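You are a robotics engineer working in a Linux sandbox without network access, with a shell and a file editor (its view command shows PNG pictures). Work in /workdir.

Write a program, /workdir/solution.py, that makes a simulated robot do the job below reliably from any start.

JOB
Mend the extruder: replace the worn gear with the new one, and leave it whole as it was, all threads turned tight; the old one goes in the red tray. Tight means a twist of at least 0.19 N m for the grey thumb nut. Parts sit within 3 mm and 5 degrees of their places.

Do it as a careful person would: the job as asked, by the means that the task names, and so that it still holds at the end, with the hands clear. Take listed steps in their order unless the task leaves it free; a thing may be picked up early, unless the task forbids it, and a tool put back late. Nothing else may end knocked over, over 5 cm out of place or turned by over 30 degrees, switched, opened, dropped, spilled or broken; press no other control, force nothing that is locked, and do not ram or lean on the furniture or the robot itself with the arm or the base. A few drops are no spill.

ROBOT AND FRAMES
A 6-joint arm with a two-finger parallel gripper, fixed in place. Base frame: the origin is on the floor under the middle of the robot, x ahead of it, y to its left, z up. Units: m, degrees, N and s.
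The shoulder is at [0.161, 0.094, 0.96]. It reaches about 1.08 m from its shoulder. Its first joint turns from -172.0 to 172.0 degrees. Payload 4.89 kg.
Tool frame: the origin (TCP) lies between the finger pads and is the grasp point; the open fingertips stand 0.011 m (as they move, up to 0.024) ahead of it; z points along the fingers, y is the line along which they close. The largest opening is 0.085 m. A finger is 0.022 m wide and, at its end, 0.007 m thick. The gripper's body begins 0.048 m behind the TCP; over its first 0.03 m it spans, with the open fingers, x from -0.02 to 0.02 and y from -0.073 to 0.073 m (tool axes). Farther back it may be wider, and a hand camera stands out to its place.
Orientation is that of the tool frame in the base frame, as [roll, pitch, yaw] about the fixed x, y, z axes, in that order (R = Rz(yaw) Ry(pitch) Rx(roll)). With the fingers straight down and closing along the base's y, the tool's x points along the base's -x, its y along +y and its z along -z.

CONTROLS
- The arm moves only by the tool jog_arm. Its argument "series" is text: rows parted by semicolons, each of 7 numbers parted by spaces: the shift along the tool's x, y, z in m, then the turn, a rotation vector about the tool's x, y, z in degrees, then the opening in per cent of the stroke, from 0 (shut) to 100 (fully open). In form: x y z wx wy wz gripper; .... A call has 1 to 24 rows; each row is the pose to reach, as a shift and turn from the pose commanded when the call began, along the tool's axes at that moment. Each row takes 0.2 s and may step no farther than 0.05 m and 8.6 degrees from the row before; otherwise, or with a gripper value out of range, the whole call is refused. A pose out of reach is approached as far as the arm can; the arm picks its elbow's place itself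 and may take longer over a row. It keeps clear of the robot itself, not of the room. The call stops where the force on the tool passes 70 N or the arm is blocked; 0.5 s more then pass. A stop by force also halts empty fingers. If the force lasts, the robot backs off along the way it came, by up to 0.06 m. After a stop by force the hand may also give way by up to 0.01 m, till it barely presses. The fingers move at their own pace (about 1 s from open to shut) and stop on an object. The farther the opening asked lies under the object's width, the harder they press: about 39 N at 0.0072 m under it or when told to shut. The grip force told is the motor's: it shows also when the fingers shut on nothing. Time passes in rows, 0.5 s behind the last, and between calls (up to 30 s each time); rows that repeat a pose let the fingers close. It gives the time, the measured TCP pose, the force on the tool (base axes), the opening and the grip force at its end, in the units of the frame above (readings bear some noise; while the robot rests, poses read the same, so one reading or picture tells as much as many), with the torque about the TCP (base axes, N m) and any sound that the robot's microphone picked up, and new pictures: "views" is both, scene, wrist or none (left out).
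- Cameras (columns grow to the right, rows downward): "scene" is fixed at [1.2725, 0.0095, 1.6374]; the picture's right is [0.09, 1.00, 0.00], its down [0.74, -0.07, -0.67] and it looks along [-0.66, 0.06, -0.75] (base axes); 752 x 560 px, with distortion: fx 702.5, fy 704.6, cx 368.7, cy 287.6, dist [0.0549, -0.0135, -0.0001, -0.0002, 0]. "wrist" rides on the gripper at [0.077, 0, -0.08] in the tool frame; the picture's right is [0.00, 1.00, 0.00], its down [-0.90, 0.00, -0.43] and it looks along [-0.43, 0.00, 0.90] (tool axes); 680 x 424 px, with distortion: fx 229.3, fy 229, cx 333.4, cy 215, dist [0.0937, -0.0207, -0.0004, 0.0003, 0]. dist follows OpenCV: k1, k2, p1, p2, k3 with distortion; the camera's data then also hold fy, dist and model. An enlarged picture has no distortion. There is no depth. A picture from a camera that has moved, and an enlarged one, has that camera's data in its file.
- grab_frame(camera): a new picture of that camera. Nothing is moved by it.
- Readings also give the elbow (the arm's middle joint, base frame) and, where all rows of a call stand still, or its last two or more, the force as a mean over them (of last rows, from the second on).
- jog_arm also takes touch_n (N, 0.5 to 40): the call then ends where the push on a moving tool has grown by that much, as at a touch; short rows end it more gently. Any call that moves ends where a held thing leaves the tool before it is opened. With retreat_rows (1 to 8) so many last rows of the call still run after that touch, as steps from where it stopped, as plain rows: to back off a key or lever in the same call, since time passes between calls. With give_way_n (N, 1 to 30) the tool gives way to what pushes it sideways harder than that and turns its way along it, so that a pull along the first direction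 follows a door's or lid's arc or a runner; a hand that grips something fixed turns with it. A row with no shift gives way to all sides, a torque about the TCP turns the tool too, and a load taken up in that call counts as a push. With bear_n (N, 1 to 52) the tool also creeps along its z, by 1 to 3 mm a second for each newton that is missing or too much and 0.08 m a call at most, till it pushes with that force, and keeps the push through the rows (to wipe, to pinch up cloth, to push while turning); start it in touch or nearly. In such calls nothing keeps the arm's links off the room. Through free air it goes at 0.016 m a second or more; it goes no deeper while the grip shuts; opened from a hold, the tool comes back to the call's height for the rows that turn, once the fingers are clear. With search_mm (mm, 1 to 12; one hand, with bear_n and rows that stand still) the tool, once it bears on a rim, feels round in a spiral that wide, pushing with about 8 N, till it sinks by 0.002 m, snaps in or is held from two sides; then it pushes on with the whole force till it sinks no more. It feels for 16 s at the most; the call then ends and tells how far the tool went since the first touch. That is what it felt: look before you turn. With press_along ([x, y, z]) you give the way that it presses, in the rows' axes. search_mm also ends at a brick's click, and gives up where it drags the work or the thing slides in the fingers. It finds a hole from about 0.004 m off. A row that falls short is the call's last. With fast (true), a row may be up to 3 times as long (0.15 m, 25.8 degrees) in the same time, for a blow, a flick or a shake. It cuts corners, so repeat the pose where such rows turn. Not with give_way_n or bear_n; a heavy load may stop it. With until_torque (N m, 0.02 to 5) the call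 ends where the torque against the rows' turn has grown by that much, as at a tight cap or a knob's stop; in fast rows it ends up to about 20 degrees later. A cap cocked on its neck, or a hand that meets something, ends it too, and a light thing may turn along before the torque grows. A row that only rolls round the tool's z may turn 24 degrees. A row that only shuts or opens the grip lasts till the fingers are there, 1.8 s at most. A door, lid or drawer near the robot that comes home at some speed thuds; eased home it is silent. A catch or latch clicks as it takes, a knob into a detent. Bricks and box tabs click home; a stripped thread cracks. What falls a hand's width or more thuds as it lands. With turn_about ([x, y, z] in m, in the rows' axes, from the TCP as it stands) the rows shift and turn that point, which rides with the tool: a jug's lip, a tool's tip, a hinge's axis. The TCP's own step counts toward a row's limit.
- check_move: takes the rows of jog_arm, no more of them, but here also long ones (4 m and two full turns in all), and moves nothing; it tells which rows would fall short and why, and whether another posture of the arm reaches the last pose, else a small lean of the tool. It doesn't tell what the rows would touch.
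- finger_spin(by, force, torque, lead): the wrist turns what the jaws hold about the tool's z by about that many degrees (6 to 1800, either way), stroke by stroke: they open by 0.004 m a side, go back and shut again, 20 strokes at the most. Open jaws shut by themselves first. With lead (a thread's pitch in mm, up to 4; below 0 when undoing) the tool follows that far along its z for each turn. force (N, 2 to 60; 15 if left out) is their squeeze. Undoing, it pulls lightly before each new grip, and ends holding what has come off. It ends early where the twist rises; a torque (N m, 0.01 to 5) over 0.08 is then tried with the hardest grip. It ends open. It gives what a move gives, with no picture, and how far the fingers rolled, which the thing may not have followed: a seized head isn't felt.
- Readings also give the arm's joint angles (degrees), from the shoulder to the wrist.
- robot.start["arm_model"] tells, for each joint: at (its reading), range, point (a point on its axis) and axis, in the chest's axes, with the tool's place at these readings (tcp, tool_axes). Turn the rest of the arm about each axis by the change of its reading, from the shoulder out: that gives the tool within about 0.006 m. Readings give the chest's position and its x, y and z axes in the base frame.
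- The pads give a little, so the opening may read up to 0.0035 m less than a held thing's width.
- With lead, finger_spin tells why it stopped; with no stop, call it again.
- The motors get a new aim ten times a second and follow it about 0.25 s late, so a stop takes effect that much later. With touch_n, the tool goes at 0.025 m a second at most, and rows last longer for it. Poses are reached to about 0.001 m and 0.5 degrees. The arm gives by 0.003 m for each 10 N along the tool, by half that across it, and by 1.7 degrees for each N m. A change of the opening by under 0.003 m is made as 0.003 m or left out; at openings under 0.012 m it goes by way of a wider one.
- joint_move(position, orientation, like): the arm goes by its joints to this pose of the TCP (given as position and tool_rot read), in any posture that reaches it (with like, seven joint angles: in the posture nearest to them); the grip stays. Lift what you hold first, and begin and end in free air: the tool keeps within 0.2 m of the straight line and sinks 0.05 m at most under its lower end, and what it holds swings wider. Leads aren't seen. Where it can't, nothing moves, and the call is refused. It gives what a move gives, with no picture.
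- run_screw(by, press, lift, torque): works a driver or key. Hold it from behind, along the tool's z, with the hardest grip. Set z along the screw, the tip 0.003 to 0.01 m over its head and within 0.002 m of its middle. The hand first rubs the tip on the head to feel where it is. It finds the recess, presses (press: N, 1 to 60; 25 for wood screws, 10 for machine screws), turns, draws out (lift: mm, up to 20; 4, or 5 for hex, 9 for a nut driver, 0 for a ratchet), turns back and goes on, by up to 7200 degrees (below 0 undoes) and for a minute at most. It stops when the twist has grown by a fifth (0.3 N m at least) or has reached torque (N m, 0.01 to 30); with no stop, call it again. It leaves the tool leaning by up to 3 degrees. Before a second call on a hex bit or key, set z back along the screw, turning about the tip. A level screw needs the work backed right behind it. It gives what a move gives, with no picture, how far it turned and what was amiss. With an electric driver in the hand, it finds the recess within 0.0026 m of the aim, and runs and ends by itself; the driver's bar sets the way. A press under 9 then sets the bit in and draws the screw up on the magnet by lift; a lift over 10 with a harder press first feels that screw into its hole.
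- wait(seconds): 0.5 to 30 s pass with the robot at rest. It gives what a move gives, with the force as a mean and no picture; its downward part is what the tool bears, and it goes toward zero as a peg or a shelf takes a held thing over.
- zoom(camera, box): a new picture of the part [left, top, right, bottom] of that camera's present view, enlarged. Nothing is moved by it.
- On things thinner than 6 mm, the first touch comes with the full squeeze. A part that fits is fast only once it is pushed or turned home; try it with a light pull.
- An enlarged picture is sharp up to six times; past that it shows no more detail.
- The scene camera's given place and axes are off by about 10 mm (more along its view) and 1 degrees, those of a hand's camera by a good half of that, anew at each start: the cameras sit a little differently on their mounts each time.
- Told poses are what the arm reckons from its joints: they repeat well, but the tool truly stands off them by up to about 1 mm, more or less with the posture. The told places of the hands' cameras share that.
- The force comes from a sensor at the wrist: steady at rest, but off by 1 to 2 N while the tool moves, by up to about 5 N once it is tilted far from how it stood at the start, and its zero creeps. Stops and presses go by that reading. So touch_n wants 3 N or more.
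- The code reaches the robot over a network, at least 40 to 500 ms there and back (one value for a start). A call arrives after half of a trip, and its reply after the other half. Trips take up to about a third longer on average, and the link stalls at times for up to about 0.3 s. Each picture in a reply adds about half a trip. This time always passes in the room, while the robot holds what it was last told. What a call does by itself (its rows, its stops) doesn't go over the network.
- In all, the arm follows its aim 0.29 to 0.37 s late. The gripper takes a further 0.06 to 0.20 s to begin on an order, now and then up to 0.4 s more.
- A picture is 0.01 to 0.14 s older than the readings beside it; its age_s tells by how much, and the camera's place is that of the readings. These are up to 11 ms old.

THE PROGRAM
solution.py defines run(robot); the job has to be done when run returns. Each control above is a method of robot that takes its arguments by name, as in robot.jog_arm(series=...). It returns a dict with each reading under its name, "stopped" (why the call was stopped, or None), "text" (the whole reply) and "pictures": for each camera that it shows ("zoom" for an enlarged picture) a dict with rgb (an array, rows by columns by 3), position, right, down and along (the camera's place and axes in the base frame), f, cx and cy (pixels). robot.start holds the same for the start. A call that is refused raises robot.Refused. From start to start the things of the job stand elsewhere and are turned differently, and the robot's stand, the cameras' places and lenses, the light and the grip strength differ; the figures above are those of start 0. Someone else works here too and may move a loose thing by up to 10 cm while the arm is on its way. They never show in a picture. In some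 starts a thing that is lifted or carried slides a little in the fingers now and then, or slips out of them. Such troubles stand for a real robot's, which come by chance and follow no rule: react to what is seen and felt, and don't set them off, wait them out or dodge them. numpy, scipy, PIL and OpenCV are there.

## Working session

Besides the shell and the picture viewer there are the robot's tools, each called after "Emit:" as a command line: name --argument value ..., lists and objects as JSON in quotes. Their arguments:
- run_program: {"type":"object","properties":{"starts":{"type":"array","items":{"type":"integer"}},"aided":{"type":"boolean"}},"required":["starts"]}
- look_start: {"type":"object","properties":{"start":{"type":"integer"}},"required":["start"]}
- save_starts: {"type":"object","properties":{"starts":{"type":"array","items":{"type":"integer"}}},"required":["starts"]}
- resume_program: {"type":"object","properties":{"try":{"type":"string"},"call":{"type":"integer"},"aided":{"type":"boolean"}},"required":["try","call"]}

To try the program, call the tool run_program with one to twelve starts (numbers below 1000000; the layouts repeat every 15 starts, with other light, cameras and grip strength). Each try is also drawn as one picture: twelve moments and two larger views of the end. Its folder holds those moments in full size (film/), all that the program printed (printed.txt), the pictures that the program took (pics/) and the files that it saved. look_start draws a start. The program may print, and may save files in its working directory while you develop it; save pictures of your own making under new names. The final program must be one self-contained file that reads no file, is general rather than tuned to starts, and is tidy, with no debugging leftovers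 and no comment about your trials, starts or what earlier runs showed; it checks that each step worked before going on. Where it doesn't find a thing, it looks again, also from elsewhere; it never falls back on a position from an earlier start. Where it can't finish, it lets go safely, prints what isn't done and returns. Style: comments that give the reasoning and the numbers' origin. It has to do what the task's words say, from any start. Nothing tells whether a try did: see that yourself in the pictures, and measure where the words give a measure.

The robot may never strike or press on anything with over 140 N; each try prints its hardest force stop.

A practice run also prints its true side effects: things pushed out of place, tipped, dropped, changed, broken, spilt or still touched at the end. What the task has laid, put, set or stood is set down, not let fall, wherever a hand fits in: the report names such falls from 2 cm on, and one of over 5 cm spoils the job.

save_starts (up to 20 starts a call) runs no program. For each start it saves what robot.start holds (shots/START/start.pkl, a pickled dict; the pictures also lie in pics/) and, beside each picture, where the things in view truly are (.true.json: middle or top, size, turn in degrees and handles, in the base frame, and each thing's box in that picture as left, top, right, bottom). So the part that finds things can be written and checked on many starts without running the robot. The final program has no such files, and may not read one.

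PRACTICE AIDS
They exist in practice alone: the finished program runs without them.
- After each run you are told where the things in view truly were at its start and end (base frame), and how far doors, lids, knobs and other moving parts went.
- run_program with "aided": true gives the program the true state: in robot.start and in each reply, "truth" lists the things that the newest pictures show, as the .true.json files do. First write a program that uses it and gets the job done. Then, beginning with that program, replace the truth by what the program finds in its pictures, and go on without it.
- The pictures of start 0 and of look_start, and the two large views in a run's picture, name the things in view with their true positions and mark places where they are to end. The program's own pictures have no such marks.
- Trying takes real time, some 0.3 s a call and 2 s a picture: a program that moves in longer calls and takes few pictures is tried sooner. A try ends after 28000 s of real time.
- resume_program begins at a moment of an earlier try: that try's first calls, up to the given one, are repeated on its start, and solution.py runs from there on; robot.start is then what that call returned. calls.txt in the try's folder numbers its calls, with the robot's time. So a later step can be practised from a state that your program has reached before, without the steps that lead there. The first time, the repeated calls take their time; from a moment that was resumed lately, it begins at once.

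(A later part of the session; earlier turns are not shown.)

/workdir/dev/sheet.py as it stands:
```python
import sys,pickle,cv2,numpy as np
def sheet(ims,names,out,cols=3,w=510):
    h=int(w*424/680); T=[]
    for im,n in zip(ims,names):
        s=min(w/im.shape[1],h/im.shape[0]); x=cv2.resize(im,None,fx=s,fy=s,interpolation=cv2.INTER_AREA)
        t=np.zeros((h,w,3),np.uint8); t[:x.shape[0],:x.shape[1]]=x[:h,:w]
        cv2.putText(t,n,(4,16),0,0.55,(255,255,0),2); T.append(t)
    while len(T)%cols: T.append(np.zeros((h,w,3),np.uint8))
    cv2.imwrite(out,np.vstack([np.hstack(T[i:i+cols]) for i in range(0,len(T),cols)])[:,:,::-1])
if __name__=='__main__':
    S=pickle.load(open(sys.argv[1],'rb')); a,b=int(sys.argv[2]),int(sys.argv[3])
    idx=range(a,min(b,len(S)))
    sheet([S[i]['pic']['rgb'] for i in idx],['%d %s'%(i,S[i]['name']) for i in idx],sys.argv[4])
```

```bash
cd /workdir && sed -n 420,900p dev/main.py; cat dev/wrap.py dev/build.sh
```

```text
        for attempt in range(6):
            miss = (self.point - point) * [1, 1, 0]
            if np.linalg.norm(miss) < 0.00035:
                return
            if attempt > 0:
                self.aim = self.aim + 0.6 * miss
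            self.move(point + 0.002 * UP * (1 - attempt % 2), yaw, lean)

    def feel(self, height, force, step=0.002):
        """Go straight up or down to a height. Tells whether something was met on the way."""
        return not self.line(np.r_[self.aim[:2], height], self.yaw, self.lean, step, touch_n=force)

    def roll_room(self):
        """Turn that is left to the wrist, clockwise (negative) and anticlockwise; its stops are at 175."""
        return self.joints[6] - 165, self.joints[6] + 165

    def roll(self, angle, lead=0.0, step=23.5, **until):
        """Turn the upright tool anticlockwise, rising by lead each turn. Gives the angle made."""
        count = int(np.clip(np.ceil(abs(angle) / step), 1, 24))
        angle = np.clip(angle, -count * step, count * step)
        self.jog([np.array([0, 0, -lead / 360, 0, 0, -1]) * angle * (i + 1) / count for i in range(count)],
                 **until)
        if self.stopped:
            angle = self.measured_yaw() - self.yaw
        self.yaw += angle
        self.aim = self.aim + lead * angle / 360 * UP
        self.aim_axes = self.aim_axes @ spin(-angle)
        if 'bear_n' in until:
            self.aim[2] = self.point[2]
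        return angle


# --------------------------------------------------------------------- the job

@dataclass(eq=False)
class Part:
    name: str
    shape: Shape
    width: float     # between the jaws
    tips: float      # height of the fingertips over its underside while it is held
    top: float       # its own height
    along: float     # its seat: place along the extruder,
    seat: float      # height over the bench,
    pin: float       # and height of the tip of the pin that it goes over
    seated: bool = True
    pose: np.ndarray = None   # where it was last seen

    @property
    def opening(self):
        return self.width + 0.014

    @property
    def hold(self):
        """Height of the TCP over its underside while it is held."""
        return self.tips + fingertip(self.width)


HAND = np.array([[x, side * y, z] for side in (-1, 1) for x, y, z in [
    (-0.011, 0.03, 0.022), (0.011, 0.03, 0.022), (-0.02, 0.05, -0.015), (0.02, 0.05, -0.015),
    (-0.02, 0.073, -0.048), (0.02, 0.073, -0.048), (-0.04, 0.03, -0.07), (0.06, 0.03, -0.06),
    (0.06, 0, -0.06), (0.1, 0.03, -0.06), (0.1, 0, -0.06)]])


class Job:
    def __init__(self, robot):
        self.robot = robot
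        self.arm = Arm(robot)
        self.camera = WristCamera(robot, self.arm)
        self.bench = BENCH_GUESS
        self.extruder = None   # its pose; the yaw points from its middle to the shaft
        self.tray = None
        self.held = None       # the part in the hand,
        self.grasp = None      # and its pose from the TCP, in a level frame that turns with the tool
        self.nuts = [Part(f'{name} thumb nut', NUT, 0.0255, 0.002, 0.014, along, 0.095, 0.103)
                     for name, along in (('first', STUD), ('second', -STUD))]
        self.bridge = Part('bridge', BRIDGE, 0.028, 0.001, 0.008, 0, 0.087, 0.103)
        self.bearing = Part('ball bearing', BEARING, 0.022, 0.001, 0.007, SHAFT, 0.080, 0.093)
        self.worn = Part('worn gear', WORN_GEAR, 0.022, 0.013, 0.022, SHAFT, 0.058, 0.093)
        self.new = Part('new gear', NEW_GEAR, 0.022, 0.013, 0.022, SHAFT, 0.058, 0.093, seated=False)

    # ---- getting about

    def rise(self):
        if self.arm.aim[2] < self.bench + TRAVEL - 0.003:
            point = np.r_[self.arm.aim[:2], self.bench + TRAVEL]
            self.arm.move(point, lean=max(self.arm.lean, self.arm.lean_for(point, self.arm.yaw)))

    def hover(self, place, yaw=None, height=TRAVEL, lean=0.0):
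        """Go over a place at a height that clears the extruder."""
        self.rise()
        point = np.r_[place[:2], self.bench + height]
        yaw = self.arm.bearing(point) if yaw is None else yaw
        self.arm.move(point, yaw, max(lean, self.arm.lean_for(point, yaw)))

    def work_yaw(self):
        """Jaws closing along the extruder, camera on the robot's side of it."""
        return wrap(self.extruder[3] + 90, 180)

    def seat_of(self, part):
        return np.r_[world(self.extruder, [part.along, 0, part.seat]), self.extruder[3]]

    def room(self, point, yaw):
        """Gap between the hand in this pose and the box that holds the extruder's upper works."""
        corners = local(self.extruder, point + HAND @ tool_axes(yaw, self.arm.lean_for(point, yaw)).T)
        return (abs(corners) - [0.068, 0.034, 0.11]).max(axis=1).min()

    def yaw_for(self, part, pose):
        """The tool's yaw for a part on the bench: near the arm's own, with the hand clear."""
        point, straight = pose[:3] + part.hold * UP, self.arm.bearing(pose)
        if part.shape.oblong:
            choices = [straight + wrap(pose[3] + flip - straight) for flip in (0, 180)]
            choices = [yaw for yaw in choices if abs(yaw - straight) < 150]
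        elif self.arm.overreach(point) > 0:
            choices = straight + np.arange(-30, 31, 15)
        else:
            choices = self.work_yaw() + np.arange(-120, 121, 15)
        return max(choices, key=lambda yaw: min(self.room(point, yaw), 0.012) - 1e-5 * abs(yaw - straight))

    # ---- finding things

    def scene(self):
        return View(self.robot.grab_frame(camera='scene')['pictures']['scene'])

    def sightings(self, shape, near):
        """Rough places of a thing, likeliest first, from ever more distant looks."""
        yield near
        for shift in ((0, 0), None, (-0.05, -0.2), (-0.05, 0.2), (-0.12, 0)):
            if shift is None:
                view = self.scene()
            else:
                self.hover(self.within_reach(near[:2] + shift), height=0.24)
                view = self.camera.whole()
            pose, score = view.search(shape, near, 0.25 if shape.span < 0.02 else 0.5)
            if score > 0.25:
                yield pose

    def within_reach(self, place, height=0.24):
        """The nearest place over which the upright tool can stand."""
        outwards = place[:2] - self.arm.foot[:2]
        beyond = max(self.arm.overreach(np.r_[place[:2], self.bench + height]), 0)
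        return place[:2] - beyond * outwards / np.linalg.norm(outwards)

    def locate(self, name, shape, near):
        """Find a thing on the bench and measure it from above."""
        for guess in self.sightings(shape, near):
            self.hover(self.within_reach(guess, 0.12), height=0.19)
            radius = 0.035
            view = self.camera.zoom(np.r_[guess[:2], guess[2] + shape.face, 0], radius + shape.span)
            pose = view.find(shape, guess, radius)
            if pose is not None:
                return view.facing(pose) if shape is BRIDGE else pose
        raise GiveUp(f'the {name} is nowhere to be seen')

    def survey(self):
        """Find the extruder, and calibrate the wrist camera on it."""
        start = View(self.robot.start['pictures']['scene'])
        middle = np.r_[self.arm.foot[:2] + [0.75, 0], self.bench + self.bridge.seat, 0]
        near, score = start.search(BRIDGE, middle, 0.5)
        for guess in self.sightings(BRIDGE, near if score > 0.25 else middle):
            self.hover(self.within_reach(guess), 0, height=0.22)
            view = self.camera.zoom(guess, 0.11)
            pose, score = view.search(BRIDGE, guess, 0.08)
            if score > 0.4:
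                self.extruder = np.r_[pose[:2], self.bench, pose[3]]
                if self.calibrate():
                    break
        else:
            raise GiveUp('the extruder is nowhere to be seen')
        self.hover(self.extruder, self.work_yaw())
        bridge = self.seat_of(self.bridge)
        self.extruder[3] = self.camera.zoom(bridge, 0.03).facing(bridge)[3]
        ahead = self.camera.whole()
        near = np.r_[self.extruder[:3], 0]
        self.new.pose, self.tray = [max((view.search(shape, near, 0.5) for view in (start, ahead)),
                                        key=lambda match: match[1])[0] for shape in (NEW_GEAR, TRAY)]

    def calibrate(self):
        """Solve for the camera's mount and the extruder's pose from looks at both nuts."""
        rays = []
        for turn, out, side, height in ((0, 0.02, 0, 0.21), (0, 0.03, 0.05, 0.15), (0, 0, -0.054, 0.135),
                                        (75, 0.02, 0.02, 0.16), (145, 0, 0.03, 0.21), (145, 0.03, -0.04, 0.14),
                                        (-80, 0.03, 0, 0.17), (-150, 0.02, 0, 0.15)):
            yaw = self.arm.bearing(self.extruder) + turn
            place = world(np.r_[self.extruder[:3], yaw], [out, side, 0])
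            self.hover(self.within_reach(place, height), yaw, max(height, TRAVEL))
            if height < TRAVEL:
                self.arm.move(np.r_[self.arm.aim[:2], self.bench + height])
            view = self.camera.zoom(self.extruder + [0, 0, 0.109, 0], 0.082, 0.028)
            for nut in self.nuts:
                pose = view.find(NUT, self.seat_of(nut), 0.02)
                if pose is not None:
                    rays.append((self.arm.point, camera_axes(view.picture), nut,
                                 (pose[:3] + NUT.face * UP - view.eye) @ view.axes))
            if not rays:
                return False
            self.adjust(rays)
        if len(rays) < 10 or self.adjust(rays) > 0.0006:
            return False
        self.arm.opening = 0
        spot = world(self.extruder, [0.025, 0, self.nuts[0].seat + fingertip(0)])
        self.hover(spot, self.work_yaw() + 90)
        self.arm.move(spot + 0.02 * UP)
        if not self.arm.feel(spot[2] - 0.02, 3, step=0.0015):
            return False
        felt = self.arm.point[2] - fingertip(0) - self.nuts[0].seat
        self.rise()
        self.adjust(rays, felt)
        return True

    def adjust(self, rays, felt=None):
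        """Least squares over all rays, in units of their 0.25 mm scatter. Gives the rms miss."""
        def misses(x):
            result = []
            for tcp, told_axes, nut, ray in rays:
                eye, axes = self.camera.placed(tcp, told_axes, x[:6])
                top, ray = world(x[6:], [nut.along, 0, nut.seat + NUT.face]), axes @ ray
                result += list((eye + ray * (top[2] - eye[2]) / ray[2] - top)[:2] / 0.00025)
            return result

        def residuals(x):
            priors = np.r_[x[:3] / 0.006, x[3:6] / np.radians(0.7), (x[9] - self.extruder[3]) / 10]
            height = (x[8] - BENCH_GUESS) / 0.02 if felt is None else (x[8] - felt) / 0.0001
            return np.r_[misses(x), priors, height]

        x = least_squares(residuals, np.r_[self.camera.error, self.extruder], x_scale='jac').x
        self.camera.error, self.extruder, self.bench = x[:6], x[6:], x[8]
        return 0.00025 * np.sqrt(np.mean(np.square(misses(x))))

    def sight_extruder(self, yaw=None, lean=0.0):
        """Measure the extruder anew by its deck: it stands loose and shifts a little under work."""
        for attempt in range(3):
            facing = self.work_yaw() if yaw is None else yaw
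            aside = [0, 0.05, 0] if self.held is self.bridge else [0.01, 0, 0]
            self.hover(world(np.r_[self.extruder[:3], facing], aside), facing, lean=lean)
            view = self.camera.zoom(self.extruder + [0, 0, DECK.face, 0], 0.078, 0.046)
            pose = view.trace(DECK, self.extruder, 0.004)
            if pose is not None:
                self.extruder = pose
                return view
            pose = self.locate('extruder', DECK, self.extruder)
            self.extruder = np.r_[pose[:3], self.extruder[3] + wrap(pose[3] - self.extruder[3], 180)]
        raise GiveUp('the extruder cannot be measured')

    def free_spot(self, part):
        """A pose on bare bench, close to the extruder, with room for the part and the fingers."""
        front = np.r_[self.extruder[:3], self.work_yaw()]
        for shift in ((-0.04, 0, 0), (-0.04, -0.15, 0), (-0.04, 0.15, 0)):
            self.hover(self.within_reach(world(front, shift)), front[3], 0.22)
            cell = 0.002
            points, rgb = self.camera.whole().plan(front[:3], 0.4, cell)
            tones = Tones(cv2.GaussianBlur(rgb, (0, 0), 1.0))
            near = np.linalg.norm(points - front[:3], axis=-1) < 0.2
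            woody = near & (abs(tones.warm - 0.55) < 0.3) & (abs(tones.lime) < 0.1)
            light, warm, lime = (np.median(t[woody]) for t in (tones.light, tones.warm, tones.lime))
            bare = ((abs(tones.light - light) < 0.42) & (abs(tones.warm - warm) < 0.22)
                    & (abs(tones.lime - lime) < 0.08))
            self.bare = bare
            gap = cv2.distanceTransform(bare.astype(np.uint8), cv2.DIST_L2, 5) * cell
            wish = world(front, [-0.1, 0.11 if part.shape.oblong else -0.06, 0])
            cells = np.argwhere(gap[::2, ::2] > 0.032) * 2
            for i, j in sorted(cells, key=lambda c: np.linalg.norm(points[tuple(c)] - wish)):
                pose = np.r_[points[i, j], front[3] - 90 * part.shape.oblong]
                spine = world(pose, [[u, 0, 0] for u in np.linspace(-0.05, 0.05, 7) * part.shape.oblong])
                index = np.round((spine - points[0, 0])[:, :2] / cell).astype(int).clip(0, len(gap) - 1)
                tcp = pose[:3] + part.hold * UP
                if (gap[tuple(index.T)].min() > 0.028 and self.room(tcp, pose[3]) > 0.008
                        and self.arm.overreach(tcp + 0.14 * UP) < 0):
                    return pose
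        raise GiveUp('there is no free room on the bench')

    # ---- taking hold

    def close_on(self, part, pose, yaw, lean=0.0):
        """From just over the part, go down round it and shut the jaws."""
        arm = self.arm
        point = pose[:3] + (part.hold + 0.011 * np.sin(np.radians(lean))) * UP
        arm.settle(point + (part.top - part.tips + 0.004) * UP, yaw, lean)
        if arm.feel(point[2], 4, step=0.004) and arm.point[2] > point[2] + 0.0015:
            raise Mishap('the fingers met something')
        arm.grip(0)
        if abs(arm.width - part.width + 0.0005) > 0.0025:
            raise Mishap('the jaws did not close on it')
        self.held = part
        self.grasp = np.r_[local(np.r_[arm.point, yaw], pose[:3]) * [1, 0, 1], wrap(pose[3] - yaw)]

    def check_hold(self):
        if self.arm.width < self.held.width - 0.006:
            raise Mishap('it slipped out of the fingers')

    def held_pose(self):
        yaw = self.arm.measured_yaw()
        return np.r_[world(np.r_[self.arm.point, yaw], self.grasp[:3]), yaw + self.grasp[3]]

    def tcp_for(self, pose, yaw):
        """Where the TCP has to be for the held part to stand at a pose."""
        return pose[:3] - spin(yaw) @ self.grasp[:3]

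    def pick_from_bench(self, part):
        arm = self.arm
        arm.opening = part.opening
        part.pose = self.locate(part.name, part.shape, part.pose)
        yaw = self.yaw_for(part, part.pose)
        over = part.pose[:3] + (part.hold + part.top - part.tips + 0.015) * UP
        lean = arm.lean_for(over, yaw)
        self.hover(over, yaw, lean=lean)
        arm.move(over + 0.02 * UP, yaw, max(lean, arm.lean_for(over + 0.02 * UP, yaw)))
        pose = self.close_look(part, part.pose, 0.008)
        if pose is None:
            raise Mishap('it is not where it was')
        part.pose = pose
        if part.shape.oblong:
            yaw += wrap(pose[3] - yaw, 180)
        self.close_on(part, pose, yaw, lean)
        self.rise()

    def close_look(self, part, pose, radius):
        """Measure a part that should be within radius of a pose."""
        face = pose + [0, 0, part.top, 0]
        if part.shape.oblong:
            return self.camera.zoom(face, 0.072 + radius, 0.018 + radius).trace(part.shape, pose, radius)
        view = self.camera.zoom(face, 0.012 + radius)
        if part.shape in (NUT, BEARING):
            return view.find(part.shape, pose, radius)
        return view.trace(part.shape, pose, 0.004)

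    def pick_from_seat(self, part):
        arm = self.arm
        arm.opening = part.opening
        self.sight_extruder()
        pose = self.seat_of(part)
        yaw = self.work_yaw() - 90 * part.shape.oblong
        self.hover(pose, yaw)
        arm.move(np.r_[pose[:2], self.bench + 0.14], yaw, 0)
        if part.shape is NUT:
            pose = self.close_look(part, pose, 0.006)
            if pose is None:
                raise Mishap('it is not on its stud')
        part.pose = pose
        self.close_on(part, pose, yaw)
        if part.shape is NUT:
            self.unscrew(part)
        part.seated = False
        clear = arm.point[2] + self.bench + part.pin + 0.005 - self.held_pose()[2]
        for _ in range(3):
            if not arm.feel(clear, 8, step=0.003):
                break
            self.check_hold()
        else:
            raise Mishap('it binds on its pin')
        self.rise()

    # ---- threads

    def regrip(self, nut, sense):
        """Open, swing the wrist back to the start of a stroke in the given sense, and shut again."""
        arm = self.arm
        arm.grip(nut.opening)
        arm.roll(arm.roll_room()[0 if sense > 0 else 1])
        arm.grip(0)
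        self.check_hold()

    def on_thread(self):
        """A light pull tells whether the held nut is on its thread."""
        arm = self.arm
        start = arm.aim.copy()
        arm.jog([[0, 0, -0.0008 * min(i, 5), 0, 0, 0] for i in range(1, 8)], touch_n=3)
        arm.aim[2] = arm.point[2] if arm.stopped else start[2] + 0.004
        self.check_hold()
        return bool(arm.stopped)

    def unscrew(self, nut):
        arm = self.arm
        turned = 0
        for _ in range(14):
            turned += arm.roll(arm.roll_room()[1], PITCH)
            if turned > 5 * 360 and not self.on_thread():
                self.grasp[:2] = 0
                return
            self.regrip(nut, 1)
        raise Mishap('it does not come off its thread')

    def screw_on(self, nut):
        arm = self.arm
        arm.roll(arm.roll_room()[0], 0, bear_n=4)
        self.regrip(nut, -1)
        arm.roll(arm.roll_room()[0], PITCH)
        if not self.on_thread():
            raise Mishap('the thread did not catch')
        nut.seated = True
        for _ in range(3):
            self.regrip(nut, -1)
            arm.roll(arm.roll_room()[0], PITCH, until_torque=0.15)
        self.tighten(nut)

    def tighten(self, nut):
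        arm = self.arm
        arm.grip(nut.opening)
        zero = arm.twist
        self.regrip(nut, -1)
        for _ in range(40):
            twist = arm.twist - zero
            if twist > TIGHT:
                return
            if arm.roll_room()[0] > -10:
                self.regrip(nut, -1)
            elif twist > 0.08:
                arm.roll(-np.clip((TIGHT + 0.02 - twist) / 0.02, 2, 8), PITCH, step=3)
            else:
                arm.roll(arm.roll_room()[0], PITCH, step=6, until_torque=0.1)
        raise GiveUp(f'the {nut.name} does not get tight')

    # ---- putting down

    def let_go(self):
        part, arm = self.held, self.arm
        part.pose = self.held_pose()
        arm.grip(part.opening)
        self.held = None
        self.rise()

    def set_down(self, pose):
        """Lower the held part till the surface at pose takes it, and let go."""
        part, arm = self.held, self.arm
        yaw = self.yaw_for(part, pose)
        point = self.tcp_for(pose, yaw)
        lean = max(arm.lean if part is self.new else 0, arm.lean_for(point + 0.03 * UP, yaw))
        self.hover(point, yaw, lean=lean)
        arm.move(point + 0.03 * UP, yaw, lean)
        self.check_hold()
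        if not arm.feel(point[2] + 0.008, 3, step=0.005) and not arm.feel(point[2] - 0.006, 3):
            self.check_hold()
            raise Mishap('nothing was there to take it')
        self.check_hold()
        if arm.point[2] > point[2] + 0.012:
            raise Mishap('something lies in the way')
        self.let_go()
        part.pose[2] = pose[2]

    def park(self, part):
        self.set_down(self.spot if self.spot is not None else self.free_spot(part))

    def discard(self, part):
        self.tray = self.locate('red tray', TRAY, self.tray)
        self.set_down(self.tray + [0, 0, 0.004, 0])

    def fit(self, part):
        """Put the held part over its pin and down on its seat."""
        arm = self.arm
        lean = arm.lean_for(part.pose[:3] + (part.hold + part.top - part.tips + 0.015) * UP, arm.yaw)
        yaw = wrap(self.extruder[3] - self.grasp[3]) if part.shape.oblong else self.work_yaw()
        self.sight_extruder(yaw, lean)
        self.check_hold()
        expected = self.held_pose()
        seen = self.close_look(part, expected, 0.004)
        if seen is None or np.linalg.norm(seen[:2] - expected[:2]) > 0.0015:
            self.set_down(self.free_spot(part))
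            raise Mishap('it has slid in the fingers')
        self.grasp[:3] = local(np.r_[arm.point, arm.measured_yaw()], seen[:3])
        seat = self.seat_of(part)
        if part.shape.oblong:
            self.grasp[3] += seen[3] - expected[3]
            yaw += wrap(seat[3] - self.grasp[3] - yaw)
        self.hover(self.tcp_for(seat, yaw), yaw, lean=lean)
        around = [0.0012 * np.array([np.cos(a), np.sin(a), 0]) for a in np.radians([0, 180, 90, 270])]
        for shift in [np.zeros(3)] * 2 + around:
            home = self.tcp_for(seat, yaw) + shift
            arm.settle(home + (part.pin - part.seat + 0.004) * UP, yaw, lean)
            arm.feel(home[2] - 0.003, 5)
            self.check_hold()
            if part is self.new:
                self.mesh(home[2])
            if arm.point[2] - home[2] < (0.0072 if part.shape is NUT else 0.0015):
                break
            arm.move(np.r_[arm.aim[:2], home[2] + part.pin - part.seat + 0.004], arm.yaw, lean)
        else:
            raise Mishap('it does not go over its pin')
        if part.shape is NUT:
            self.screw_on(part)
        part.seated = True
        self.let_go()



# ======== development wrapper (not part of the program) ========
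import functools, pickle, traceback
_run = run
np.set_printoptions(precision=4, suppress=True, linewidth=200)
_LOG = []
_STATE = dict(n=0, depth=0, clock=0.0, job=None)
def _s(v):
    if isinstance(v, np.ndarray): return '[' + ' '.join('%.4f' % x for x in v.ravel()[:8]) + ']'
    if isinstance(v, float): return '%.4f' % v
    if isinstance(v, Part): return v.name
    if isinstance(v, Shape): return [k for k, s in globals().items() if s is v][0]
    if isinstance(v, (tuple, list)): return '(' + ','.join(_s(x) for x in v[:6]) + ')' if len(v) < 7 else '(..%d)' % len(v)
    if callable(v): return getattr(v, '__name__', 'fn')
    if isinstance(v, View): return 'view'
    return str(v)[:60]
def _trace(cls, name, enter=True):
    f = getattr(cls, name)
    @functools.wraps(f)
    def g(self, *a, **k):
        pad = ' ' * _STATE['depth']
        if enter: print('%s> %s %s  [#%d t=%.0f]' % (pad, name, ' '.join(_s(x) for x in a), _STATE['n'], _STATE['clock']))
        _STATE['depth'] += 1
        try: r = f(self, *a, **k)
        finally: _STATE['depth'] -= 1
        extra = ''
        if cls is View:
            extra = ' q=%s' % (getattr(self, 'quality', ''),) if name == 'trace' else ''
            _LOG.append(dict(call=getattr(self, 'call', 0), fn=name, shape=_s(a[0]), args=a[1:], eye=self.eye, axes=self.axes, out=r))
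            extra += ' pic#%s' % getattr(self, 'call', 0)
        if name == 'adjust': extra = ' err=%s ext=%s' % (_s(self.camera.error * [1e3, 1e3, 1e3, 57.3, 57.3, 57.3]), _s(self.extruder))
        if name == 'settle': extra = ' miss=%s' % _s((self.point - a[0]) * 1000)
        if name in ('feel', 'roll'): extra = ' p=%s tw=%.2f w=%.4f j6=%.0f %s' % (_s(self.point), self.twist, self.width, self.joints[6], (self.stopped or '')[:50])
        if r is not None or extra: print('%s< %s %s -> %s%s' % (pad, name, '' if enter else ' '.join(_s(x) for x in a), _s(r), extra))
        return r
    setattr(cls, name, g)
for _n in [n for n in vars(Job) if not n.startswith('_') and n not in ('rise', 'hover', 'work_yaw', 'seat_of', 'room', 'within_reach', 'sightings', 'check_hold', 'held_pose', 'tcp_for', 'yaw_for', 'adjust', 'regrip', 'scene') and callable(getattr(Job, n))]:
    _trace(Job, _n)
_trace(Job, 'adjust', False)
for _n in ('search', 'trace'): _trace(View, _n, False)
for _n in ('settle', 'feel', 'roll'): _trace(Arm, _n, False)
_vinit = View.__init__
def _vi(self, picture, *a, **k):
    _vinit(self, picture, *a, **k); self.call = picture.get('_call', 0)
View.__init__ = _vi
class _Proxy:
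    def __init__(s, robot): s._r = robot; s.start = robot.start; s.Refused = robot.Refused; s.calls = []
    def __getattr__(s, name):
        f = getattr(s._r, name)
        def g(**k):
            r = f(**k); _STATE['n'] += 1; _STATE['clock'] = r.get('clock', _STATE['clock'])
            for p in r.get('pictures', {}).values(): p['_call'] = _STATE['n']
            s.calls.append(dict(n=_STATE['n'], name=name, args=k, reply={a: b for a, b in r.items() if a != 'pictures'}))
            odd = [l for l in r['text'].split('\n') if not l.startswith(('clock', 'position', 'tool_rot', 'wrist_force', 'torque', 'gripper_width', 'grasp_force', 'joint', 'elbow', 'chest', 'mean force')) and 'changed by as much' not in l]
            if odd and name not in ('zoom', 'grab_frame'): print('   !! #%d %s' % (_STATE['n'], ' | '.join(odd)[:300]))
            return r
        return g
def run(robot):
    p = _Proxy(robot)
    try: _run(p)
    except Exception: traceback.print_exc(file=__import__('sys').stdout)
    finally:
        print('END t=%.0f calls=%d' % (_STATE['clock'], _STATE['n']))
        pickle.dump(dict(calls=p.calls, vision=_LOG), open('log.pkl', 'wb'))
#!/bin/bash
cd /workdir; cat dev/main.py dev/wrap.py > solution.py; python3 -m py_compile solution.py && echo built; date
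```

```bash
cd /workdir && sed -n 898,960p dev/main.py; cat dev/ov.py; ls runs
```

```text
        part.seated = True
        self.let_go()

    def mesh(self, home):
        """A gear that stands on the pinion's teeth, 11 mm high, is turned by quarter teeth till it drops."""
        arm = self.arm
        for _ in range(9):
            if not 0.0015 < arm.point[2] - home < 0.014:
                return
            axis = self.held_pose()
            arm.move(self.tcp_for(axis, arm.yaw + 3) * [1, 1, 0] + (home + 0.0135) * UP, arm.yaw + 3, arm.lean)
            arm.feel(home - 0.003, 5)
            self.check_hold()

    # ---- the whole job

    def transfer(self, part, deliver):
        for _ in range(6):
            try:
                self.spot = None
                if self.held is None:
                    if deliver == self.park:
                        self.spot = self.free_spot(part)
                    (self.pick_from_seat if part.seated else self.pick_from_bench)(part)
                deliver(part)
                return
            except Mishap as mishap:
                print(f'{part.name}: {mishap}')
                self.recover(part)
        raise GiveUp(f'the {part.name} could not be put in its place')

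    def recover(self, part):
        arm = self.arm
        arm.rest(3)
        if self.held is not None and (arm.width < part.width - 0.006 or part.seated):
            part.pose = np.r_[self.held_pose()[:2], self.bench, self.held_pose()[3]]
            self.held = None
        if self.held is None:
            arm.grip(part.opening)
        self.rise()

    def mend(self):
        self.survey()
        for part in (*self.nuts, self.bridge, self.bearing):
            self.transfer(part, self.park)
        self.transfer(self.worn, self.discard)
        for part in (self.new, self.bearing, self.bridge, *self.nuts[::-1]):
            self.transfer(part, self.fit)
        self.hover(self.within_reach(self.extruder[:2] - [0.12, 0]), height=0.28)


def run(robot):
    job = Job(robot)
    try:
        job.mend()
    except (GiveUp, Mishap, robot.Refused) as trouble:
        print('Not done:', trouble)
"""overlay of traces:  python3 dev/ov.py run pic# pic# ... """
import sys,pickle,json,glob
sys.path.insert(0,'dev')
from main import *
import main
from sheet import sheet
def load(run,n):
    calls=[c['n'] for c in pickle.load(open(f'runs/{run}/log.pkl','rb'))['calls'] if c['name'] in('zoom','grab_frame')]
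    fs=sorted(glob.glob(f'runs/{run}/pics/*.png'),key=lambda x:int(x.split('/')[-1].split('_')[0]))[2:]
    f=fs[calls.index(n)]
    p=json.load(open(f[:-4]+'.json')); p['rgb']=cv2.imread(f)[:,:,::-1].copy(); return p
def view(run,n,log=None):
    log=log or pickle.load(open(f'runs/{run}/log.pkl','rb')); e=[e for e in log['vision'] if e['call']==n]
    return (View(load(run,n),e[0]['eye'],e[0]['axes']) if e else View(load(run,n))),e
if __name__=='__main__':
    ims=[];names=[];run=None
    for a in sys.argv[1:]:
        if 'start' in a: run=a; log=pickle.load(open(f'runs/{run}/log.pkl','rb')); continue
        v,es=view(run,int(a),log); im=v.picture['rgb'].copy()
        for e in es:
            if e['fn']!='trace': continue
            sh=getattr(main,e['shape']); pose=e['out'] if e['out'] is not None else e['args'][0]
            pts,n=sh.outline(local(pose,v.eye))
            for u in project(v.picture,v.eye,v.axes,world(pose,pts)): cv2.circle(im,tuple(int(round(x)) for x in u),1,(255,0,255) if e['out'] is None else (0,255,255),-1)
        ims.append(im); names.append(run[-7:]+' #'+a)
    sheet(ims,names,'pics/a.png',cols=3 if len(ims)>4 else 2,w=510 if len(ims)>4 else 680)
002_start0
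003_start0
004_start0
005_start0
006_start0
007_start0
008_start0
008_start15
009_start0
010_start0
011_start0
011_start1
011_start4
```

```bash
cd /workdir && grep -n "transfer\|met something\|not where" runs/011_start4/printed.txt | head -40; awk '/#21[0-9] /,/#279 /' runs/011_start4/printed.txt | cut -c1-220 | head -150
```

```text
54: > transfer first thumb nut park  [#36 t=64]
96: > transfer second thumb nut park  [#87 t=188]
143: > transfer bridge park  [#141 t=314]
159: > transfer ball bearing park  [#159 t=349]
175: > transfer worn gear discard  [#179 t=381]
192: > transfer new gear fit  [#196 t=409]
218: > transfer ball bearing fit  [#225 t=458]
226:ball bearing: it is not where it was
240:ball bearing: the fingers met something
254:ball bearing: the fingers met something
268:ball bearing: the fingers met something
293: > transfer bridge fit  [#292 t=547]
315: > transfer second thumb nut fit  [#318 t=590]
   > mesh 0.8955  [#217 t=444]
    < feel 0.8925 5 -> True p=[0.8704 -0.0081 0.9052] tw=0.03 w=0.0220 j6=-13 stopped in row 5: the force on the tool changed by
    < feel 0.8925 5 -> True p=[0.8703 -0.0082 0.9018] tw=0.09 w=0.0220 j6=-16 stopped in row 6: the force on the tool changed by
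    < feel 0.8925 5 -> False p=[0.8706 -0.0083 0.8950] tw=0.02 w=0.0220 j6=-19 
   > let_go   [#223 t=455]
 > transfer ball bearing fit  [#225 t=458]
  > pick_from_bench ball bearing  [#225 t=458]
   > locate ball bearing BEARING [0.7264 -0.0606 0.8000 -89.7000]  [#225 t=458]
    < search BEARING [0.7264 -0.0606 0.8000 -89.7000] 0.0350 -> ([0.7262 -0.0607 0.8000 0.0000],1.0000) pic#227
    < trace BEARING [0.7262 -0.0607 0.8000 0.0000] 0.0022 -> [0.7261 -0.0608 0.8000 0.0000] q=(48, 24.0, 0.08) pic#227
   < locate  -> [0.7261 -0.0608 0.8000 0.0000]
   > close_look ball bearing [0.7261 -0.0608 0.8000 0.0000] 0.0080  [#229 t=463]
    < search BEARING [0.7261 -0.0608 0.8000 0.0000] 0.0080 -> ([0.7316 -0.0639 0.8000 0.0000],0.0000) pic#230
ball bearing: it is not where it was
  > recover ball bearing  [#230 t=463]
  > pick_from_bench ball bearing  [#233 t=468]
   > locate ball bearing BEARING [0.7261 -0.0608 0.8000 0.0000]  [#233 t=468]
    < search BEARING [0.7261 -0.0608 0.8000 0.0000] 0.0350 -> ([0.7421 -0.0864 0.8000 0.0000],1.0000) pic#235
    < trace BEARING [0.7421 -0.0864 0.8000 0.0000] 0.0022 -> [0.7422 -0.0864 0.8000 0.0000] q=(48, 24.0, 0.09) pic#235
   < locate  -> [0.7422 -0.0864 0.8000 0.0000]
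   > close_look ball bearing [0.7422 -0.0864 0.8000 0.0000] 0.0080  [#237 t=473]
    < search BEARING [0.7422 -0.0864 0.8000 0.0000] 0.0080 -> ([0.7421 -0.0861 0.8000 0.0000],1.0000) pic#238
    < trace BEARING [0.7421 -0.0861 0.8000 0.0000] 0.0022 -> [0.7420 -0.0861 0.8000 0.0000] q=(48, 24.0, 0.08) pic#238
   < close_look  -> [0.7420 -0.0861 0.8000 0.0000]
   > close_on ball bearing [0.7420 -0.0861 0.8000 0.0000] 0.0589 0.0000  [#238 t=473]
    < settle [0.7420 -0.0861 0.8352] 0.0589 0.0000 -> None miss=[0.1906 0.0487 3.2032]
    < feel 0.8252 4 -> True p=[0.7425 -0.0864 0.8367] tw=0.01 w=0.0360 j6=-18 stopped in row 3: the force on the tool changed by
ball bearing: the fingers met something
  > recover ball bearing  [#243 t=480]
  > pick_from_bench ball bearing  [#246 t=485]
   > locate ball bearing BEARING [0.7420 -0.0861 0.8000 0.0000]  [#246 t=485]
    < search BEARING [0.7420 -0.0861 0.8000 0.0000] 0.0350 -> ([0.7423 -0.0866 0.8000 0.0000],1.0000) pic#248
    < trace BEARING [0.7423 -0.0866 0.8000 0.0000] 0.0022 -> [0.7421 -0.0867 0.8000 0.0000] q=(48, 24.0, 0.08) pic#248
   < locate  -> [0.7421 -0.0867 0.8000 0.0000]
   > close_look ball bearing [0.7421 -0.0867 0.8000 0.0000] 0.0080  [#250 t=490]
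    < search BEARING [0.7421 -0.0867 0.8000 0.0000] 0.0080 -> ([0.7423 -0.0864 0.8000 0.0000],1.0000) pic#251
    < trace BEARING [0.7423 -0.0864 0.8000 0.0000] 0.0022 -> [0.7422 -0.0864 0.8000 0.0000] q=(48, 24.0, 0.1) pic#251
   < close_look  -> [0.7422 -0.0864 0.8000 0.0000]
   > close_on ball bearing [0.7422 -0.0864 0.8000 0.0000] 0.0589 0.0000  [#251 t=490]
    < settle [0.7422 -0.0864 0.8352] 0.0589 0.0000 -> None miss=[0.2627 0.1848 1.3032]
    < feel 0.8252 4 -> True p=[0.7427 -0.0863 0.8364] tw=0.02 w=0.0360 j6=-18 stopped in row 2: the force on the tool changed by
ball bearing: the fingers met something
  > recover ball bearing  [#253 t=493]
  > pick_from_bench ball bearing  [#256 t=498]
   > locate ball bearing BEARING [0.7422 -0.0864 0.8000 0.0000]  [#256 t=498]
    < search BEARING [0.7422 -0.0864 0.8000 0.0000] 0.0350 -> ([0.7421 -0.0865 0.8000 0.0000],1.0000) pic#258
    < trace BEARING [0.7421 -0.0865 0.8000 0.0000] 0.0022 -> [0.7422 -0.0864 0.8000 0.0000] q=(48, 24.0, 0.09) pic#258
   < locate  -> [0.7422 -0.0864 0.8000 0.0000]
   > close_look ball bearing [0.7422 -0.0864 0.8000 0.0000] 0.0080  [#260 t=503]
    < search BEARING [0.7422 -0.0864 0.8000 0.0000] 0.0080 -> ([0.7421 -0.0862 0.8000 0.0000],1.0000) pic#261
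    < trace BEARING [0.7421 -0.0862 0.8000 0.0000] 0.0022 -> [0.7421 -0.0861 0.8000 0.0000] q=(48, 24.0, 0.11) pic#261
   < close_look  -> [0.7421 -0.0861 0.8000 0.0000]
   > close_on ball bearing [0.7421 -0.0861 0.8000 0.0000] 0.0589 0.0000  [#261 t=503]
    < settle [0.7421 -0.0861 0.8352] 0.0589 0.0000 -> None miss=[0.3069 0.0928 1.5032]
    < feel 0.8252 4 -> True p=[0.7424 -0.0860 0.8366] tw=0.00 w=0.0360 j6=-18 stopped in row 2: the force on the tool changed by
ball bearing: the fingers met something
  > recover ball bearing  [#263 t=506]
  > pick_from_bench ball bearing  [#266 t=511]
   > locate ball bearing BEARING [0.7421 -0.0861 0.8000 0.0000]  [#266 t=511]
    < search BEARING [0.7421 -0.0861 0.8000 0.0000] 0.0350 -> ([0.7420 -0.0866 0.8000 0.0000],1.0000) pic#268
    < trace BEARING [0.7420 -0.0866 0.8000 0.0000] 0.0022 -> [0.7420 -0.0866 0.8000 0.0000] q=(48, 24.0, 0.08) pic#268
   < locate  -> [0.7420 -0.0866 0.8000 0.0000]
   > close_look ball bearing [0.7420 -0.0866 0.8000 0.0000] 0.0080  [#270 t=516]
    < search BEARING [0.7420 -0.0866 0.8000 0.0000] 0.0080 -> ([0.7419 -0.0863 0.8000 0.0000],1.0000) pic#271
    < trace BEARING [0.7419 -0.0863 0.8000 0.0000] 0.0022 -> [0.7421 -0.0861 0.8000 0.0000] q=(48, 24.0, 0.08) pic#271
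   < close_look  -> [0.7421 -0.0861 0.8000 0.0000]
   > close_on ball bearing [0.7421 -0.0861 0.8000 0.0000] 0.0589 0.0000  [#271 t=516]
    < settle [0.7421 -0.0861 0.8352] 0.0589 0.0000 -> None miss=[-0.1858 0.2479 3.3032]
    < feel 0.8252 4 -> False p=[0.7421 -0.0863 0.8265] tw=0.01 w=0.0360 j6=-18 
  > fit ball bearing  [#278 t=528]
   > sight_extruder 0.0589 0.0000  [#278 t=528]
    < trace DECK [0.8697 -0.0005 0.8000 -89.9411] 0.0040 -> [0.8701 0.0001 0.8000 -89.9648] q=(75, 26.7, 0.0) pic#280
   < sight_extruder  -> view
   > close_look ball bearing [0.8797 -0.0001 0.9342 -0.0589] 0.0040  [#280 t=530]
    < search BEARING [0.8797 -0.0001 0.9342 -0.0589] 0.0040 -> ([0.8794 0.0000 0.9342 0.0000],1.0000) pic#281
    < trace BEARING [0.8794 0.0000 0.9342 0.0000] 0.0022 -> [0.8795 -0.0001 0.9342 0.0000] q=(48, 24.0, 0.09) pic#281
   < close_look  -> [0.8795 -0.0001 0.9342 0.0000]
   < settle [0.8702 -0.0079 0.9238] 0.0589 0.0000 -> None miss=[-0.4420 -0.7582 1.2000]
   < feel 0.9038 5 -> False p=[0.8697 -0.0083 0.9068] tw=0.00 w=0.0220 j6=-10 
   > let_go   [#290 t=544]
 > transfer bridge fit  [#292 t=547]
  > pick_from_bench bridge  [#292 t=547]
   > locate bridge BRIDGE [0.7508 0.0879 0.8000 89.8998]  [#292 t=547]
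    < search BRIDGE [0.7508 0.0879 0.8000 89.8998] 0.0350 -> ([0.7503 0.0875 0.8000 -90.0000],1.0000) pic#294
    < trace BRIDGE [0.7503 0.0875 0.8000 -90.0000] 0.0095 -> [0.7511 0.0876 0.8000 -91.0353] q=(68, 15.4, -0.21) pic#294
   < locate  -> [0.7511 0.0876 0.8000 88.9647]
   > close_look bridge [0.7511 0.0876 0.8000 88.9647] 0.0080  [#296 t=555]
    < trace BRIDGE [0.7511 0.0876 0.8000 88.9647] 0.0080 -> [0.7509 0.0866 0.8000 89.9146] q=(72, 24.0, 0.0) pic#297
   < close_look  -> [0.7509 0.0866 0.8000 89.9146]
   > close_on bridge [0.7509 0.0866 0.8000 89.9146] 89.9146 0.0000  [#297 t=555]
    < settle [0.7509 0.0866 0.8358] 89.9146 0.0000 -> None miss=[0.0720 -0.1944 1.4713]
    < feel 0.8248 4 -> False p=[0.7511 0.0864 0.8262] tw=0.02 w=0.0415 j6=-94 
  > fit bridge  [#307 t=570]
   > sight_extruder -89.9648 0.0000  [#307 t=570]
    < trace DECK [0.8701 0.0001 0.8000 -89.9648] 0.0040 -> [0.8700 -0.0005 0.8000 -90.0077] q=(55, 17.8, 0.0) pic#310
   < sight_extruder  -> view
   > close_look bridge [0.9201 -0.0007 0.9341 -90.0000] 0.0040  [#310 t=577]
    < trace BRIDGE [0.9201 -0.0007 0.9341 -90.0000] 0.0040 -> [0.9199 -0.0021 0.9341 -90.0224] q=(43, 12.5, -0.0) pic#311
   < close_look  -> [0.9199 -0.0021 0.9341 -90.0224]
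   < settle [0.8702 0.0012 0.9332] -89.9853 0.0000 -> None miss=[0.1228 -0.1725 1.1000]
   < feel 0.9102 5 -> False p=[0.8703 0.0009 0.9133] tw=0.00 w=0.0280 j6=80 
   > let_go   [#316 t=587]
 > transfer second thumb nut fit  [#318 t=590]
  > pick_from_bench second thumb nut  [#318 t=590]
   > locate second thumb nut NUT [0.7542 -0.0198 0.8000 0.2540]  [#318 t=590]
    < search NUT [0.7542 -0.0198 0.8000 0.2540] 0.0350 -> ([0.7545 -0.0203 0.8000 0.0000],1.0000) pic#320
    < trace NUT [0.7545 -0.0203 0.8000 0.0000] 0.0023 -> [0.7546 -0.0202 0.8000 0.0000] q=(48, 24.0, 0.01) pic#320
   < locate  -> [0.7546 -0.0202 0.8000 0.0000]
   > close_look second thumb nut [0.7546 -0.0202 0.8000 0.0000] 0.0080  [#322 t=597]
    < search NUT [0.7546 -0.0202 0.8000 0.0000] 0.0080 -> ([0.7543 -0.0196 0.8000 0.0000],1.0000) pic#323
    < trace NUT [0.7543 -0.0196 0.8000 0.0000] 0.0023 -> [0.7544 -0.0197 0.8000 0.0000] q=(48, 24.0, 0.01) pic#323
   < close_look  -> [0.7544 -0.0197 0.8000 0.0000]
   > close_on second thumb nut [0.7544 -0.0197 0.8000 0.0000] -0.0077 0.0000  [#323 t=597]
    < settle [0.7544 -0.0197 0.8420] -0.0077 0.0000 -> None miss=[0.2478 -0.1879 2.7984]
    < feel 0.8260 4 -> False p=[0.7544 -0.0198 0.8267] tw=0.02 w=0.0393 j6=-13 
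  > fit second thumb nut  [#328 t=606]
   > sight_extruder -0.0077 0.0000  [#328 t=606]
    < trace DECK [0.8700 -0.0005 0.8000 -90.0077] 0.0040 -> [0.8701 0.0003 0.8000 -89.9672] q=(45, 11.4, 0.0) pic#330
   < sight_extruder  -> view
   > close_look second thumb nut [0.8794 0.0003 0.9340 0.1077] 0.0040  [#330 t=607]
    < search NUT [0.8794 0.0003 0.9340 0.1077] 0.0040 -> ([0.8794 0.0004 0.9340 0.0000],1.0000) pic#331
    < trace NUT [0.8794 0.0004 0.9340 0.0000] 0.0023 -> [0.8792 0.0004 0.9340 0.0000] q=(48, 24.0, 0.03) pic#331
   < close_look  -> [0.8792 0.0004 0.9340 0.0000]
   < settle [0.8702 0.0542 0.9338] -0.0077 0.0000 -> None miss=[0.0673 0.1919 3.3000]
   < feel 0.9188 5 -> True p=[0.8702 0.0544 0.9283] tw=0.00 w=0.0260 j6=-6 stopped in row 8: the force on the tool changed by
   > screw_on second thumb nut  [#335 t=615]
    < roll -170.8000 0 -> -170.8000 p=[0.8701 0.0545 0.9278] tw=0.03 w=0.0260 j6=165 
    < roll 330.4000 -> 330.4000 p=[0.8699 0.0543 0.9258] tw=0.00 w=0.0400 j6=-165 
    < roll -330.1000 0.0010 -> -330.1000 p=[0.8699 0.0543 0.9250] tw=0.02 w=0.0260 j6=165 
    > on_thread   [#340 t=629]
    < on_thread  -> True
    < roll 329.9000 -> 329.9000 p=[0.8699 0.0544 0.9251] tw=0.01 w=0.0400 j6=-165 
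    < roll -329.9000 0.0010 -> -329.9000 p=[0.8700 0.0545 0.9243] tw=0.02 w=0.0260 j6=165 
    < roll 329.9000 -> 329.9000 p=[0.8700 0.0544 0.9243] tw=-0.01 w=0.0400 j6=-165 
    < roll -329.9000 0.0010 -> -329.9000 p=[0.8699 0.0543 0.9235] tw=0.02 w=0.0260 j6=165 
    < roll 329.7000 -> 329.7000 p=[0.8699 0.0544 0.9234] tw=0.00 w=0.0400 j6=-165 
    < roll -329.8000 0.0010 -> -329.8000 p=[0.8701 0.0544 0.9229] tw=0.03 w=0.0260 j6=165 
    > tighten second thumb nut  [#353 t=666]
     < roll 329.8000 -> 329.8000 p=[0.8701 0.0545 0.9225] tw=0.00 w=0.0400 j6=-165 
     < roll -329.8000 0.0010 -> -144.0000 p=[0.8700 0.0542 0.9218] tw=0.00 w=0.0260 j6=-21 
     < roll -186.2000 0.0010 -> -144.0000 p=[0.8700 0.0544 0.9214] tw=0.02 w=0.0260 j6=123 
     < roll -41.9000 0.0010 -> -41.9000 p=[0.8701 0.0543 0.9213] tw=0.02 w=0.0260 j6=165 
     < roll 330.2000 -> 330.2000 p=[0.8701 0.0544 0.9213] tw=0.00 w=0.0395 j6=-165 
     < roll -330.1000 0.0010 -> -144.0000 p=[0.8699 0.0542 0.9212] tw=0.02 w=0.0260 j6=-21 
     < roll -186.2000 0.0010 -> -144.0000 p=[0.8699 0.0544 0.9206] tw=0.03 w=0.0260 j6=123 
     < roll -42.2000 0.0010 -> -42.2000 p=[0.8699 0.0543 0.9205] tw=0.04 w=0.0260 j6=165 
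     < roll 330.1000 -> 330.1000 p=[0.8700 0.0544 0.9207] tw=-0.01 w=0.0400 j6=-165 
   !! #370 stopped in row 3: the torque grew by the amount asked; the commanded pose is now the measured one
     < roll -330.1000 0.0010 -> -4.9923 p=[0.8699 0.0542 0.9208] tw=-0.09 w=0.0260 j6=-160 stopped in row 3: the torque grew by the amount as
   !! #371 stopped in row 3: the torque grew by the amount asked; the commanded pose is now the measured one
```

```bash
cd /workdir && python3 dev/ov.py 011_start4 227 230 235 238 268 271
```

```text
(no output)
```

View /workdir/pics/a.png

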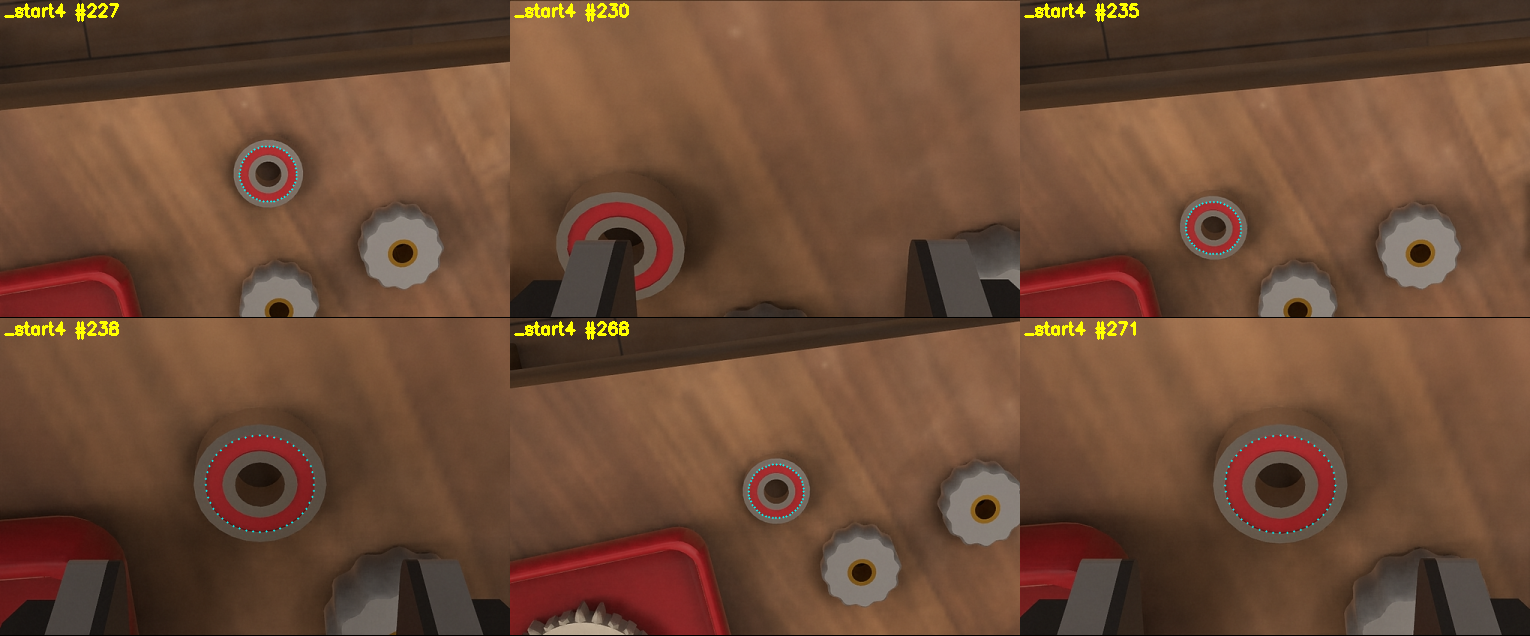

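```bash
cd /workdir && python3 dev/ov.py 011_start4 294 297 310 311; awk '/!! #370/,/#400/' runs/011_start4/printed.txt | grep roll | cut -c1-110 | head -30
```

```text
     < roll -330.1000 0.0010 -> -4.9923 p=[0.8699 0.0542 0.9208] tw=-0.09 w=0.0260 j6=-160 stopped in row 3: t
     < roll -325.0000 0.0010 -> -2.1997 p=[0.8700 0.0543 0.9208] tw=-0.11 w=0.0260 j6=-158 stopped in row 3: t
     < roll -322.9000 0.0010 -> -1.6000 p=[0.8699 0.0542 0.9208] tw=-0.12 w=0.0260 j6=-156 stopped in row 2: t
     < roll -321.2000 0.0010 -> -1.4003 p=[0.8699 0.0542 0.9208] tw=-0.13 w=0.0260 j6=-155 stopped in row 2: t
     < roll -319.9000 0.0010 -> -0.4997 p=[0.8699 0.0542 0.9207] tw=-0.14 w=0.0260 j6=-154 stopped in row 2: t
     < roll -319.4000 0.0010 -> -0.6000 p=[0.8700 0.0542 0.9207] tw=-0.13 w=0.0260 j6=-154 stopped in row 2: t
     < roll -318.8000 0.0010 -> -0.9997 p=[0.8700 0.0542 0.9207] tw=-0.15 w=0.0260 j6=-153 stopped in row 2: t
     < roll -317.8000 0.0010 -> -0.7003 p=[0.8700 0.0542 0.9207] tw=-0.16 w=0.0260 j6=-152 stopped in row 2: t
     < roll -317.1000 0.0010 -> -0.2997 p=[0.8700 0.0542 0.9207] tw=-0.17 w=0.0260 j6=-152 stopped in row 2: t
     < roll -316.7000 0.0010 -> -0.9003 p=[0.8699 0.0542 0.9207] tw=-0.18 w=0.0260 j6=-151 stopped in row 2: t
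     < roll -315.9000 0.0010 -> -0.5000 p=[0.8699 0.0542 0.9207] tw=-0.18 w=0.0260 j6=-150 stopped in row 2: t
     < roll -315.3000 0.0010 -> -0.8998 p=[0.8699 0.0542 0.9207] tw=-0.20 w=0.0260 j6=-150 stopped in row 2: t
     < roll -314.5000 0.0010 -> -0.4000 p=[0.8699 0.0542 0.9207] tw=-0.19 w=0.0260 j6=-149 stopped in row 2: t
     < roll -314.1000 0.0010 -> -0.5000 p=[0.8699 0.0542 0.9207] tw=-0.21 w=0.0260 j6=-149 stopped in row 2: t
     < roll -313.6000 0.0010 -> -0.4000 p=[0.8699 0.0542 0.9207] tw=-0.19 w=0.0260 j6=-148 stopped in row 2: t
     < roll -313.1000 0.0010 -> -0.6000 p=[0.8698 0.0542 0.9207] tw=-0.16 w=0.0260 j6=-148 stopped in row 2: t
     < roll -312.6000 0.0010 -> -0.5000 p=[0.8698 0.0542 0.9206] tw=-0.22 w=0.0260 j6=-147 stopped in row 2: t
     < roll -312.1000 0.0010 -> -0.3000 p=[0.8698 0.0542 0.9206] tw=-0.23 w=0.0260 j6=-147 stopped in row 2: t
     < roll -311.8000 0.0010 -> -0.5000 p=[0.8698 0.0542 0.9206] tw=-0.23 w=0.0260 j6=-146 stopped in row 2: t
     < roll -311.3000 0.0010 -> -0.9000 p=[0.8698 0.0542 0.9206] tw=-0.24 w=0.0260 j6=-145 stopped in row 2: t
     < roll -310.4000 0.0010 -> -0.3000 p=[0.8697 0.0542 0.9206] tw=-0.24 w=0.0260 j6=-145 stopped in row 2: t
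     < roll -310.1000 0.0010 -> -0.4000 p=[0.8697 0.0542 0.9206] tw=-0.23 w=0.0260 j6=-145 stopped in row 2: t
     < roll -309.7000 0.0010 -> -0.4000 p=[0.8697 0.0543 0.9206] tw=-0.23 w=0.0260 j6=-144 stopped in row 2: t
     < roll -309.2000 0.0010 -> -0.7000 p=[0.8697 0.0543 0.9205] tw=-0.20 w=0.0255 j6=-144 stopped in row 2: t
     < roll -308.6000 0.0010 -> -0.4000 p=[0.8696 0.0543 0.9205] tw=-0.19 w=0.0255 j6=-143 stopped in row 2: t
     < roll -308.2000 0.0010 -> -0.4000 p=[0.8696 0.0543 0.9205] tw=-0.17 w=0.0255 j6=-143 stopped in row 2: t
     < roll -307.8000 0.0010 -> -0.4000 p=[0.8696 0.0543 0.9205] tw=-0.16 w=0.0253 j6=-142 stopped in row 2: t
     < roll -307.4000 0.0010 -> -0.4005 p=[0.8696 0.0543 0.9205] tw=-0.16 w=0.0253 j6=-142 stopped in row 2: t
     < roll -307.0000 0.0010 -> -0.7000 p=[0.8696 0.0543 0.9205] tw=-0.17 w=0.0253 j6=-141 stopped in row 2: t
     < roll -306.3000 0.0010 -> -0.4000 p=[0.8696 0.0543 0.9205] tw=-0.16 w=0.0253 j6=-141 stopped in row 2: t
```

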